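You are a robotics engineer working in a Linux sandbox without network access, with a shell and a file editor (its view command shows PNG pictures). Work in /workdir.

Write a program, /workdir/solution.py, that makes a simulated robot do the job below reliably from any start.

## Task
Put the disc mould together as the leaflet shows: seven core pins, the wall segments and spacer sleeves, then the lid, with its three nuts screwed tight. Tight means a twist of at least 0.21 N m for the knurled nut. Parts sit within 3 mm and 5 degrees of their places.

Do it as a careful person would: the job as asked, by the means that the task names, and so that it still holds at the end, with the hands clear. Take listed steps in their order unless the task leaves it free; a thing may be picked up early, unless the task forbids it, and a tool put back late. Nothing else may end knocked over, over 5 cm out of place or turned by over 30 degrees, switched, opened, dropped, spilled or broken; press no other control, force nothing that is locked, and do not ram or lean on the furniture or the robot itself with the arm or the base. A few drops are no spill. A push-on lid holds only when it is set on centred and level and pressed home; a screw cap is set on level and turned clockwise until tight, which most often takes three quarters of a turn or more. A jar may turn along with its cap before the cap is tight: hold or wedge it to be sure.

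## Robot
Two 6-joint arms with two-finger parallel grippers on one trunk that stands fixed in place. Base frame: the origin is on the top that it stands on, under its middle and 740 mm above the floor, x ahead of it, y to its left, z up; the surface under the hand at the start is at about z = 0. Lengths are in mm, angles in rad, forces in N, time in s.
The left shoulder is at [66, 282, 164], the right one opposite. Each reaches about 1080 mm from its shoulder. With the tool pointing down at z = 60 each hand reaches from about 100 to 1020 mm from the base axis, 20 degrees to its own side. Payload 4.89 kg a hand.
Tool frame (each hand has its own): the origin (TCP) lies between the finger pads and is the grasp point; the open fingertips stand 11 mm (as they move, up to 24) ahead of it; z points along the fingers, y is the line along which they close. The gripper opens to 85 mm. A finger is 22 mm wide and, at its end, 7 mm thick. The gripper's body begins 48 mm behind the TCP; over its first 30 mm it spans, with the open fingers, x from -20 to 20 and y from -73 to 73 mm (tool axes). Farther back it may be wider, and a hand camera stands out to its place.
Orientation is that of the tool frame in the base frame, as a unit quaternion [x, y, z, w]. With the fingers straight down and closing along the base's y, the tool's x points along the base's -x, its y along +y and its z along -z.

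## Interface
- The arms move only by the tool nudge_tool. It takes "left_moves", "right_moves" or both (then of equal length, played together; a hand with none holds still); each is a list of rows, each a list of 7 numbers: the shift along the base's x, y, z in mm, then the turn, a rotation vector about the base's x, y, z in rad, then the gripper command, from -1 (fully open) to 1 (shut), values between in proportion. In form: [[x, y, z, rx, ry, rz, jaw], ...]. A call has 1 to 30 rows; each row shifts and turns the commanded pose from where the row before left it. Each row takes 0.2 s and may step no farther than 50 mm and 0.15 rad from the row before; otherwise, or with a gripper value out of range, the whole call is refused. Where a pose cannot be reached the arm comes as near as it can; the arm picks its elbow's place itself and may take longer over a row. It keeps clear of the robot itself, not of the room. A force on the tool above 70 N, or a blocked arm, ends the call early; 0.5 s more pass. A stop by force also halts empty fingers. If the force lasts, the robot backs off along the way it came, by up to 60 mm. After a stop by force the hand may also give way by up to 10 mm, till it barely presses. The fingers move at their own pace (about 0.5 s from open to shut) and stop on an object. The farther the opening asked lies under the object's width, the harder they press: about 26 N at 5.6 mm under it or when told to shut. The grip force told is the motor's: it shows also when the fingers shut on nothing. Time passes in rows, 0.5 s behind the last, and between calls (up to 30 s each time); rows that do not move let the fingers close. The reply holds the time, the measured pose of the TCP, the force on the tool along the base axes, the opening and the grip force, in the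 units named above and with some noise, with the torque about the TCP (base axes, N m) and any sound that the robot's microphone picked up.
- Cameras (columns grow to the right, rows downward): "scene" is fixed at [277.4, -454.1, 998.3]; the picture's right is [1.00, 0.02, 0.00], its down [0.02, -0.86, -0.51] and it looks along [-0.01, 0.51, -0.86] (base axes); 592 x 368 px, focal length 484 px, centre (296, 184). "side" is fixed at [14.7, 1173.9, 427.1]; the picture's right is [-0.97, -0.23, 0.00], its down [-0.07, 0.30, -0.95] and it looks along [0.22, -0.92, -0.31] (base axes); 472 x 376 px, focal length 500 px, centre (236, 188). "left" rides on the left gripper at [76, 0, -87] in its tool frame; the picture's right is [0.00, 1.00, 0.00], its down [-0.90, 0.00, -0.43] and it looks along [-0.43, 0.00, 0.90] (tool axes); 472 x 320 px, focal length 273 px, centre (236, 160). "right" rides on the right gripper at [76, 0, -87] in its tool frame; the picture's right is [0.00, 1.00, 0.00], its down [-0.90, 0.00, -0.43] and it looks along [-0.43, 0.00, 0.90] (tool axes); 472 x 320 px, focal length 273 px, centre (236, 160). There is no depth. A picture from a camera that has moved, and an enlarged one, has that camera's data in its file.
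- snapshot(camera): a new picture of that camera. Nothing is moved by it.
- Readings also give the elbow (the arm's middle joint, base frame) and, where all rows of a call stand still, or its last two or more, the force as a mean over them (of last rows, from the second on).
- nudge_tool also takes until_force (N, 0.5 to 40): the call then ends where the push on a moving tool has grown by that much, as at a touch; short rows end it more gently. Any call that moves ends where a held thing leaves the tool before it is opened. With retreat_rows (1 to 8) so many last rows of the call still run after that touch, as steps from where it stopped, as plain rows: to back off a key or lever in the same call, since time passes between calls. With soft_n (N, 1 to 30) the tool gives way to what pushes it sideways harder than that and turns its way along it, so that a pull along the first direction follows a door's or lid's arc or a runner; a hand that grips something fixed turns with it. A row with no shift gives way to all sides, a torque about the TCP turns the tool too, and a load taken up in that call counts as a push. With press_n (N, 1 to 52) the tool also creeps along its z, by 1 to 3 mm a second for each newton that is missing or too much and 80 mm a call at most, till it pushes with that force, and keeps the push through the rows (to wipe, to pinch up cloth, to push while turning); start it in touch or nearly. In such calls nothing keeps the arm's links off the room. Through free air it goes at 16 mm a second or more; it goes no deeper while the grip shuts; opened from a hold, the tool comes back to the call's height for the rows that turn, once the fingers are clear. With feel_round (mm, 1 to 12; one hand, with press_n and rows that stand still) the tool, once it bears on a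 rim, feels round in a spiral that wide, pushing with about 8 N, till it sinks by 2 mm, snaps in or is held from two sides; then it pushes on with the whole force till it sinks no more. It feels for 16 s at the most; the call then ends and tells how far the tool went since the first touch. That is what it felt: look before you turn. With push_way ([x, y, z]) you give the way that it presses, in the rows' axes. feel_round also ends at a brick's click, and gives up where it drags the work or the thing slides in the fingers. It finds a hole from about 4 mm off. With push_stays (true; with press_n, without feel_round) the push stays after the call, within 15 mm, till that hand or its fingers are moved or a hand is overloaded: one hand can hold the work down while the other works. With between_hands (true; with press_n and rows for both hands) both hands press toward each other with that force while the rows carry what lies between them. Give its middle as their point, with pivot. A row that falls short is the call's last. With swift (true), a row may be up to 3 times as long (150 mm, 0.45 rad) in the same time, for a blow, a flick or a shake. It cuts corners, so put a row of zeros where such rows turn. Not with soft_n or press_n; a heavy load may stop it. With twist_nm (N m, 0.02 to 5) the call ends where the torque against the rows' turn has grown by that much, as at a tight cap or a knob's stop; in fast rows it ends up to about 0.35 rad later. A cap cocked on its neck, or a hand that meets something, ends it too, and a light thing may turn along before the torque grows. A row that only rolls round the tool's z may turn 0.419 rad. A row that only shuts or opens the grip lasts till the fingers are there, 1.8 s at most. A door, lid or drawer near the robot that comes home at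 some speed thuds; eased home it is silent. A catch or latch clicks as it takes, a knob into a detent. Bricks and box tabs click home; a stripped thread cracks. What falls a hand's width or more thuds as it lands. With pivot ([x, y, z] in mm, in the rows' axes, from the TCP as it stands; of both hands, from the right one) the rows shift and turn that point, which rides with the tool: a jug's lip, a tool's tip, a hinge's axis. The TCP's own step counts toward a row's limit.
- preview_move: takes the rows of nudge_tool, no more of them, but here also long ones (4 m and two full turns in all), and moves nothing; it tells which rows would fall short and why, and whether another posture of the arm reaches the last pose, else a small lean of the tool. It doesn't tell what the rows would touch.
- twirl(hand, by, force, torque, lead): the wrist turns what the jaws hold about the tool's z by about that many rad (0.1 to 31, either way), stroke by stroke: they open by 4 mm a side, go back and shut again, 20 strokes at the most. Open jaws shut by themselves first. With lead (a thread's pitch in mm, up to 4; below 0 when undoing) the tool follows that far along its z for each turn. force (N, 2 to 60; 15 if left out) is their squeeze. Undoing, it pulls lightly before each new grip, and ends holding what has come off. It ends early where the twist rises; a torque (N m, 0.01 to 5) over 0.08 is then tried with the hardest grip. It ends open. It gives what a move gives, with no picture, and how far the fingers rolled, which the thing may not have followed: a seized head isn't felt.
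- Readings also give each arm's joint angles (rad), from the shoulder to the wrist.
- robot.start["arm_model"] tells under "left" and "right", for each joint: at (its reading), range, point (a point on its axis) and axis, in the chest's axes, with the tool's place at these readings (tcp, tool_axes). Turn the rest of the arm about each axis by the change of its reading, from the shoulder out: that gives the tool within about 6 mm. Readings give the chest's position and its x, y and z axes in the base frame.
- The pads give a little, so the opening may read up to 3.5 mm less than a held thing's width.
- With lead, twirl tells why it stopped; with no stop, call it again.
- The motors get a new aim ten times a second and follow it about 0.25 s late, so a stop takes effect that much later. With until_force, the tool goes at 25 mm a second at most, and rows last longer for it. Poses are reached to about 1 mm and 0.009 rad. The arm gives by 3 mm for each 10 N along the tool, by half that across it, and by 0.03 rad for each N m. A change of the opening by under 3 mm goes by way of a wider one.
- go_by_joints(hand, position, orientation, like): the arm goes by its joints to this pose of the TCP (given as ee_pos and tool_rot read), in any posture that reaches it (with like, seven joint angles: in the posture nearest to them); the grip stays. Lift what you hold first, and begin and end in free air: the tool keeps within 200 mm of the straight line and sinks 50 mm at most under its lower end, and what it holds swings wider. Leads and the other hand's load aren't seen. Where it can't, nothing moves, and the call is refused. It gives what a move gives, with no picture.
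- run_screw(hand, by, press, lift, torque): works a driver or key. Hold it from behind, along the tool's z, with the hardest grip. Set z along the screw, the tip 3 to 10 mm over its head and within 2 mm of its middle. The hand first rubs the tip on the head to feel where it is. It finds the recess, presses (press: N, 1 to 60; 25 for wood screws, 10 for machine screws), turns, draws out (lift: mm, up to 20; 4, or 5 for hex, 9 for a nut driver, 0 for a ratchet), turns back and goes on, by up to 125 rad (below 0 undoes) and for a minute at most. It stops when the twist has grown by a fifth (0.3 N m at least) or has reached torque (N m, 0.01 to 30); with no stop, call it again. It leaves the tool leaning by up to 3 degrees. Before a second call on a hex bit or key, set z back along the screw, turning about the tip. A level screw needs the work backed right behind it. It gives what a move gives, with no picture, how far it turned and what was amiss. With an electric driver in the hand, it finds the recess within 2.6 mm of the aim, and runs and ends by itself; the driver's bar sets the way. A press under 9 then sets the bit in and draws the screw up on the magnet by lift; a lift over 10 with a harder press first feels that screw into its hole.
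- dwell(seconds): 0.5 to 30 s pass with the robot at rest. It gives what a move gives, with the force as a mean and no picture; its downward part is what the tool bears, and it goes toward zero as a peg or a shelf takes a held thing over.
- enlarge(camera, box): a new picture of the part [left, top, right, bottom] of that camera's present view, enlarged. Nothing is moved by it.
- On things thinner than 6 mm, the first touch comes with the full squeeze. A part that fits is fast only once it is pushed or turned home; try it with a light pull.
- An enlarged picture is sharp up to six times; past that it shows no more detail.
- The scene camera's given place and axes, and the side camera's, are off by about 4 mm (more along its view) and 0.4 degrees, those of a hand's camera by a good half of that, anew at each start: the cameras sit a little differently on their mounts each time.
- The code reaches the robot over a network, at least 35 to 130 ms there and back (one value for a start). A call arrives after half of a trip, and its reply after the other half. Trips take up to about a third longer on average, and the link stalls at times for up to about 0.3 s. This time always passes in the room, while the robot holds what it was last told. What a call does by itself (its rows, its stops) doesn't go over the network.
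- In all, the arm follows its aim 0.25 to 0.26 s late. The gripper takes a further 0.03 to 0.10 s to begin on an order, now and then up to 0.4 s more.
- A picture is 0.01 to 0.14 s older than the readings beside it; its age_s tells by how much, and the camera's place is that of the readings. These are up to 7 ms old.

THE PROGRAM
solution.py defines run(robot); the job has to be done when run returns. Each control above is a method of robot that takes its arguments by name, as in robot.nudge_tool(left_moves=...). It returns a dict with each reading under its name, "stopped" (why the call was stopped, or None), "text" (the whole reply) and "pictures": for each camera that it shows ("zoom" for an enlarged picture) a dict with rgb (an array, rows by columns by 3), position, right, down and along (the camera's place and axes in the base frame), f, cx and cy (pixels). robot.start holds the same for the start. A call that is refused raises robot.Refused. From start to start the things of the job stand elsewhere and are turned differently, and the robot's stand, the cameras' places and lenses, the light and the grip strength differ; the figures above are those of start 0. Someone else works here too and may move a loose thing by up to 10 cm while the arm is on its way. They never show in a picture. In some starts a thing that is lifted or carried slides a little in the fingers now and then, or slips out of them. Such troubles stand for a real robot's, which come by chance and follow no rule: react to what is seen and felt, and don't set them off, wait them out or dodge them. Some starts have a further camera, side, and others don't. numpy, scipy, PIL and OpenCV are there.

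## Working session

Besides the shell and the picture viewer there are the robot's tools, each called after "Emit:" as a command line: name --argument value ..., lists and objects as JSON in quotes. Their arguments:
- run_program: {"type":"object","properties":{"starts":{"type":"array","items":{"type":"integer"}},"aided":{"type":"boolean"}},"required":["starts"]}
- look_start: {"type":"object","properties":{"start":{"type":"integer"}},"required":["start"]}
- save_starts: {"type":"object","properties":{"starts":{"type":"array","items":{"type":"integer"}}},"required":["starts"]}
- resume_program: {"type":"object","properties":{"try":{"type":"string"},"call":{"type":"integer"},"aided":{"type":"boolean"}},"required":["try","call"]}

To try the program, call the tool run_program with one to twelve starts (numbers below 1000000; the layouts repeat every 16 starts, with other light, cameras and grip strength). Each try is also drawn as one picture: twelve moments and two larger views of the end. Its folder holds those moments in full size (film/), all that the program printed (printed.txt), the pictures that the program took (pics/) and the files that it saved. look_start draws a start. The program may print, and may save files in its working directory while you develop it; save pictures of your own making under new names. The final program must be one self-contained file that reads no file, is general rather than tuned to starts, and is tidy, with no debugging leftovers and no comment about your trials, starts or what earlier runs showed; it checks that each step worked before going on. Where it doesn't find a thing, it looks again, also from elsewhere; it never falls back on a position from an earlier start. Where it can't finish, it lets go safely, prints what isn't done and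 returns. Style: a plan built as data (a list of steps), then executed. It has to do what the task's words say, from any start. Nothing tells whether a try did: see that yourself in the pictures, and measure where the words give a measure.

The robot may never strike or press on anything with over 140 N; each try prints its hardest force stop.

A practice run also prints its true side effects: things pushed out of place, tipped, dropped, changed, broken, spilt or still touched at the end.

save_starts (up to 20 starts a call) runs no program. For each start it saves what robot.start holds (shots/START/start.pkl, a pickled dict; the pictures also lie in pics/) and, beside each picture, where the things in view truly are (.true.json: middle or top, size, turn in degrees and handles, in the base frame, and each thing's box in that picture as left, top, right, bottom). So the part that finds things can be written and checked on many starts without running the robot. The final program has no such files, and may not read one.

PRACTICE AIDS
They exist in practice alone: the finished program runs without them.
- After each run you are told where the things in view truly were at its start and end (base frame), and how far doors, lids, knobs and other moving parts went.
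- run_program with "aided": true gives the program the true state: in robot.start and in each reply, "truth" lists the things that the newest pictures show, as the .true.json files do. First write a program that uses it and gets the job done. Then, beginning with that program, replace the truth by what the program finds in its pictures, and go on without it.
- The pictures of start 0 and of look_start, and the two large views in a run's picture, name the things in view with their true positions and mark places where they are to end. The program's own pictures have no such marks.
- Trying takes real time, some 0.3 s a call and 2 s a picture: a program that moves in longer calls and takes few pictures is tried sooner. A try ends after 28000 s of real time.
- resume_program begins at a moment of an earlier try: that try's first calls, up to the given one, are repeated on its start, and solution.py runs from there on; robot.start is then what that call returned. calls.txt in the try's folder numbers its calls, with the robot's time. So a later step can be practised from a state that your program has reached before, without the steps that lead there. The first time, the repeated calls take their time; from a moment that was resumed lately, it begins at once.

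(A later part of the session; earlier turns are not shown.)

View /tmp/c.png

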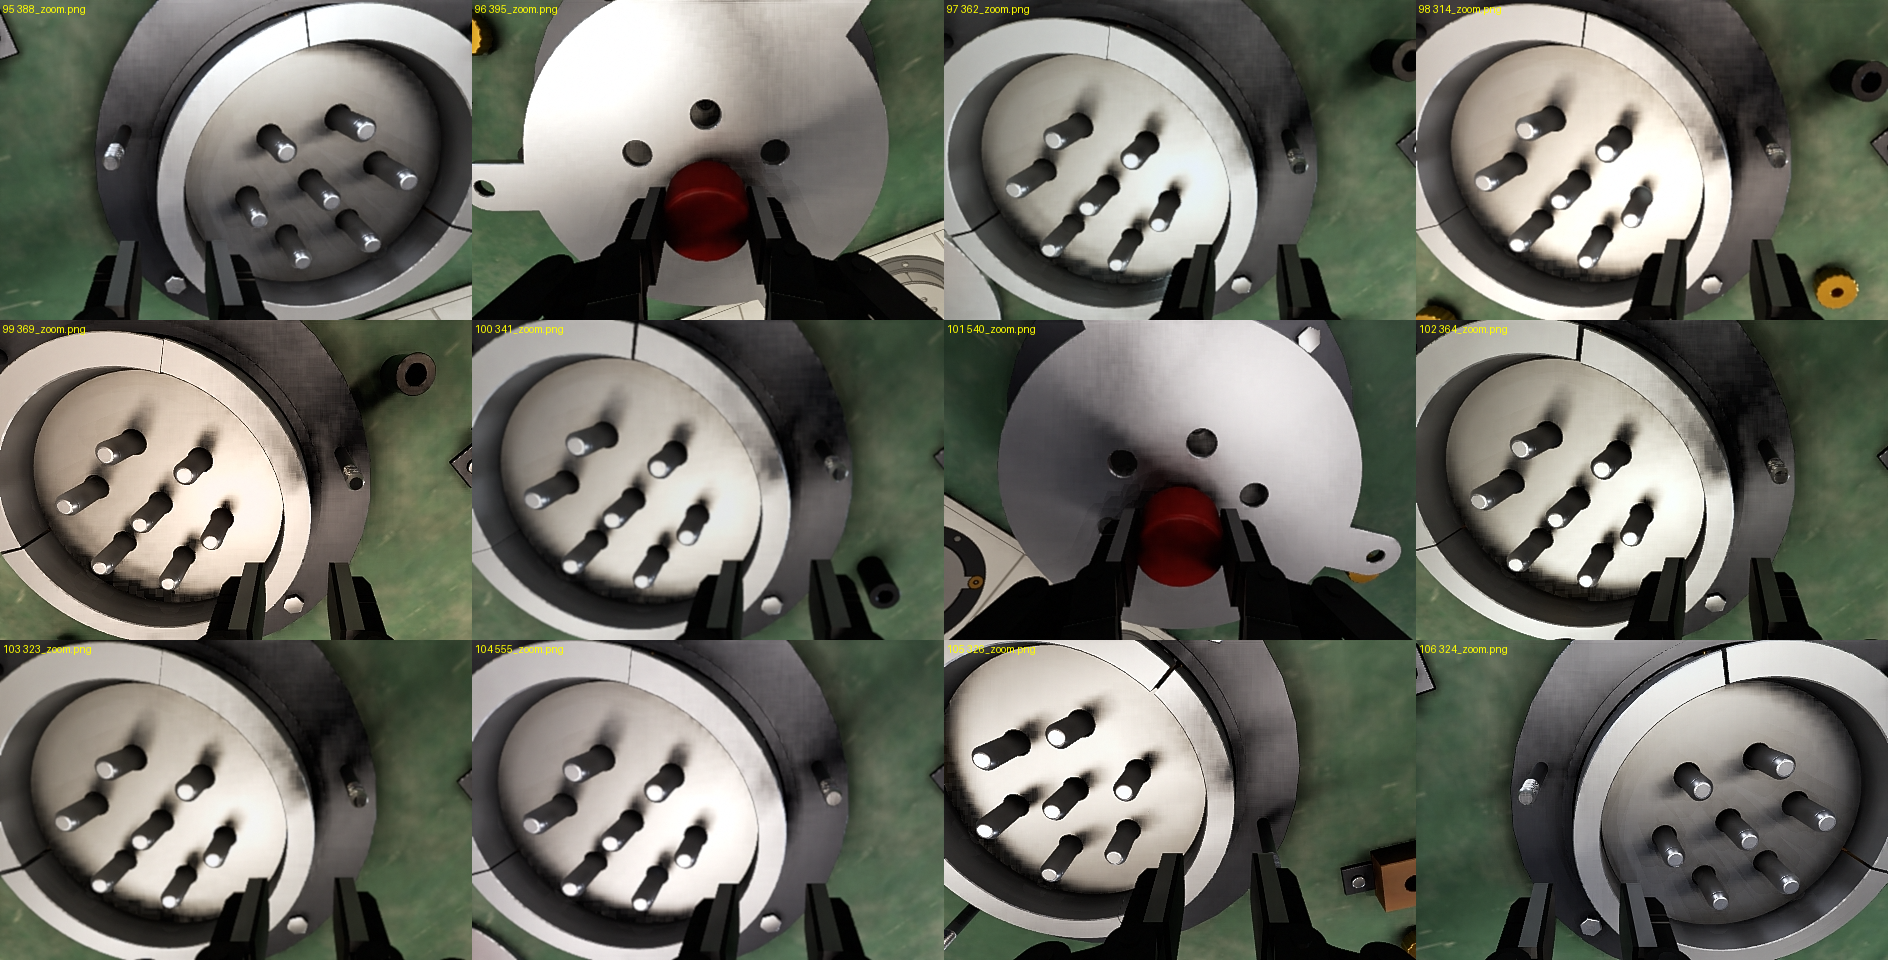

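View /tmp/a.png

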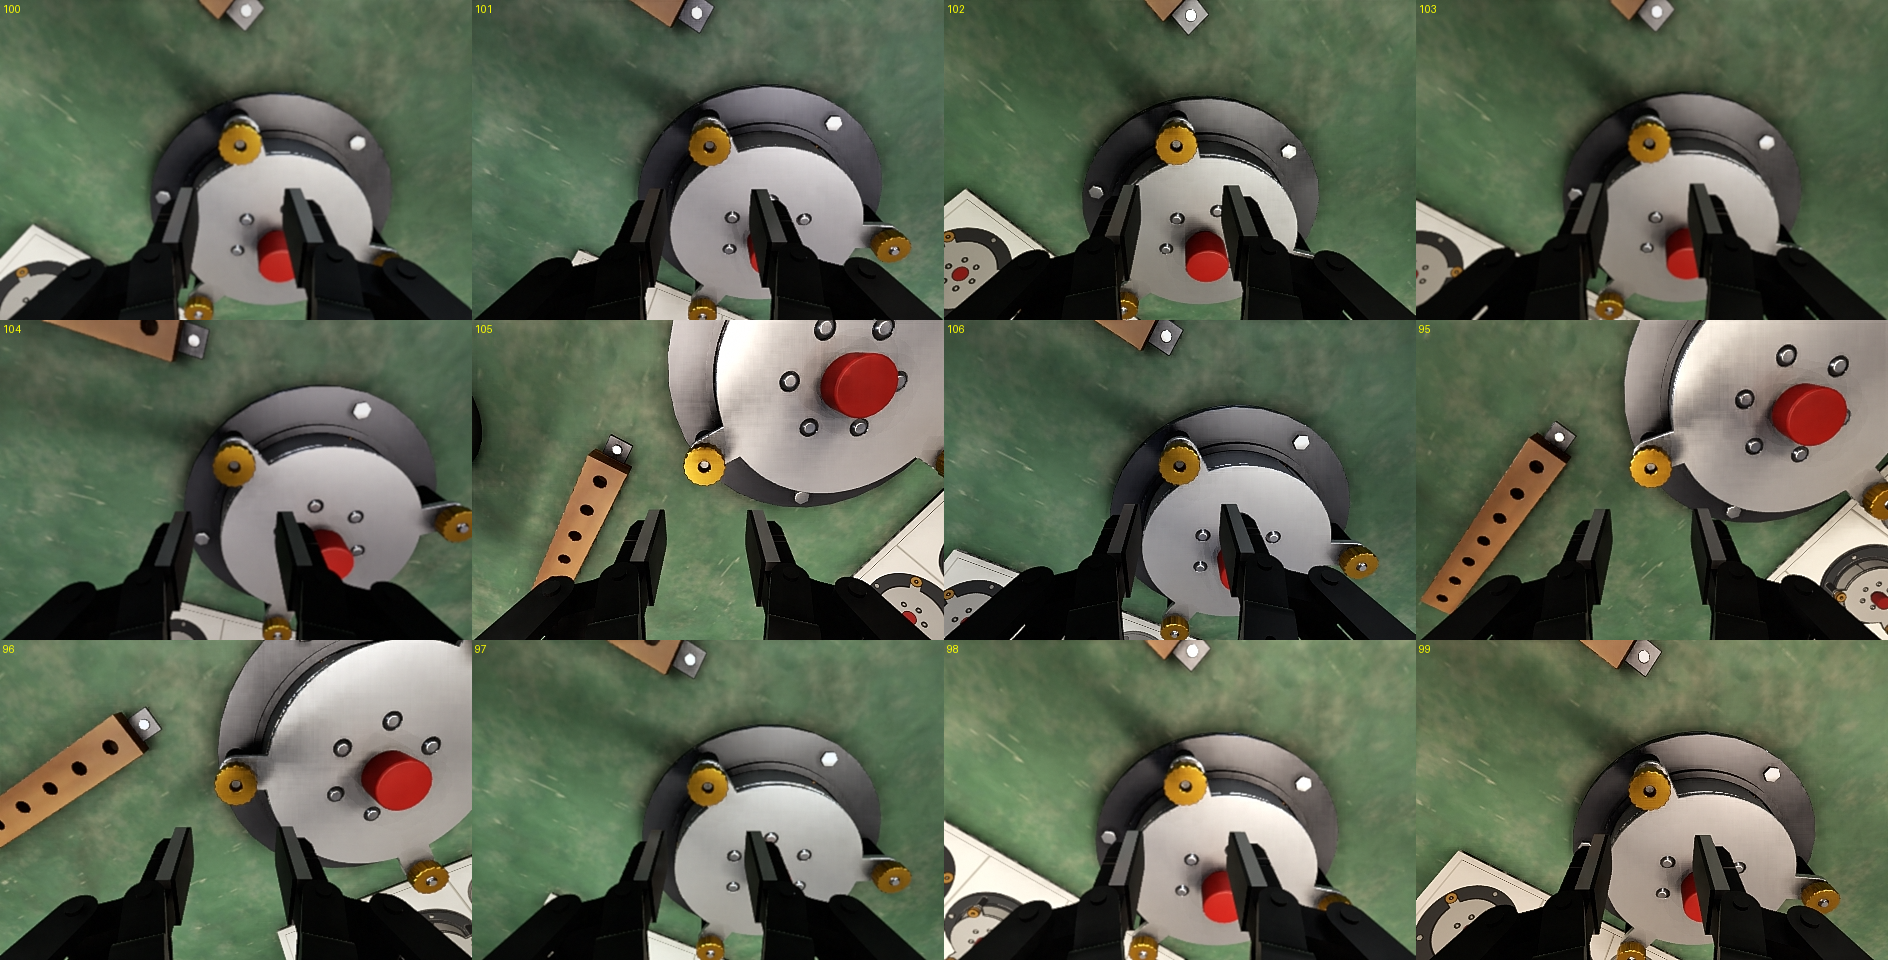

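View /tmp/b.png

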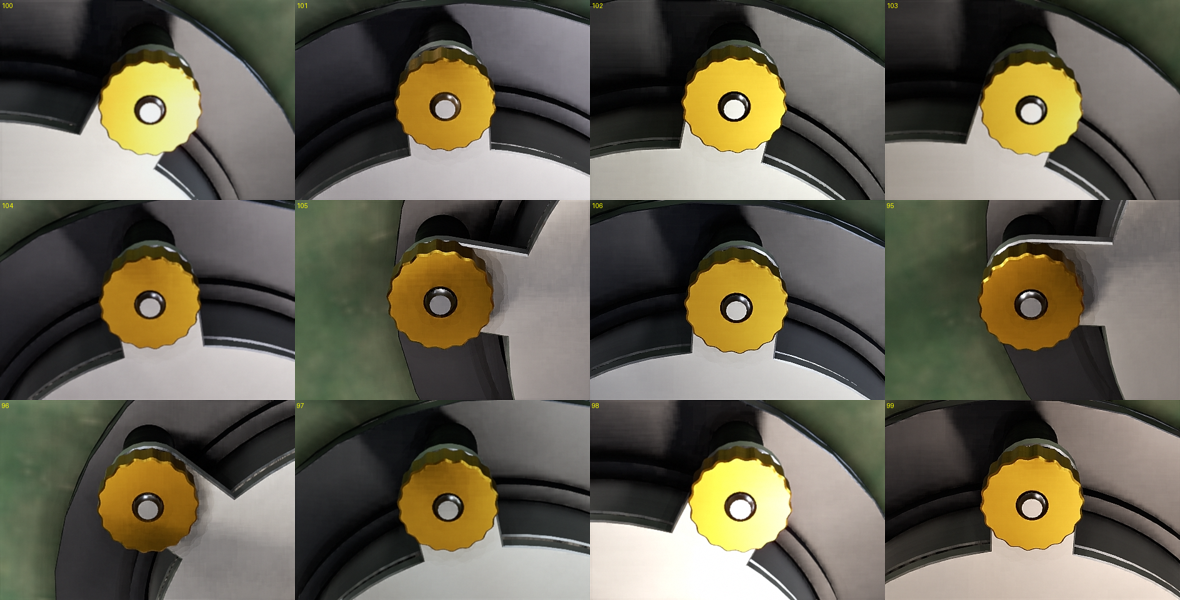

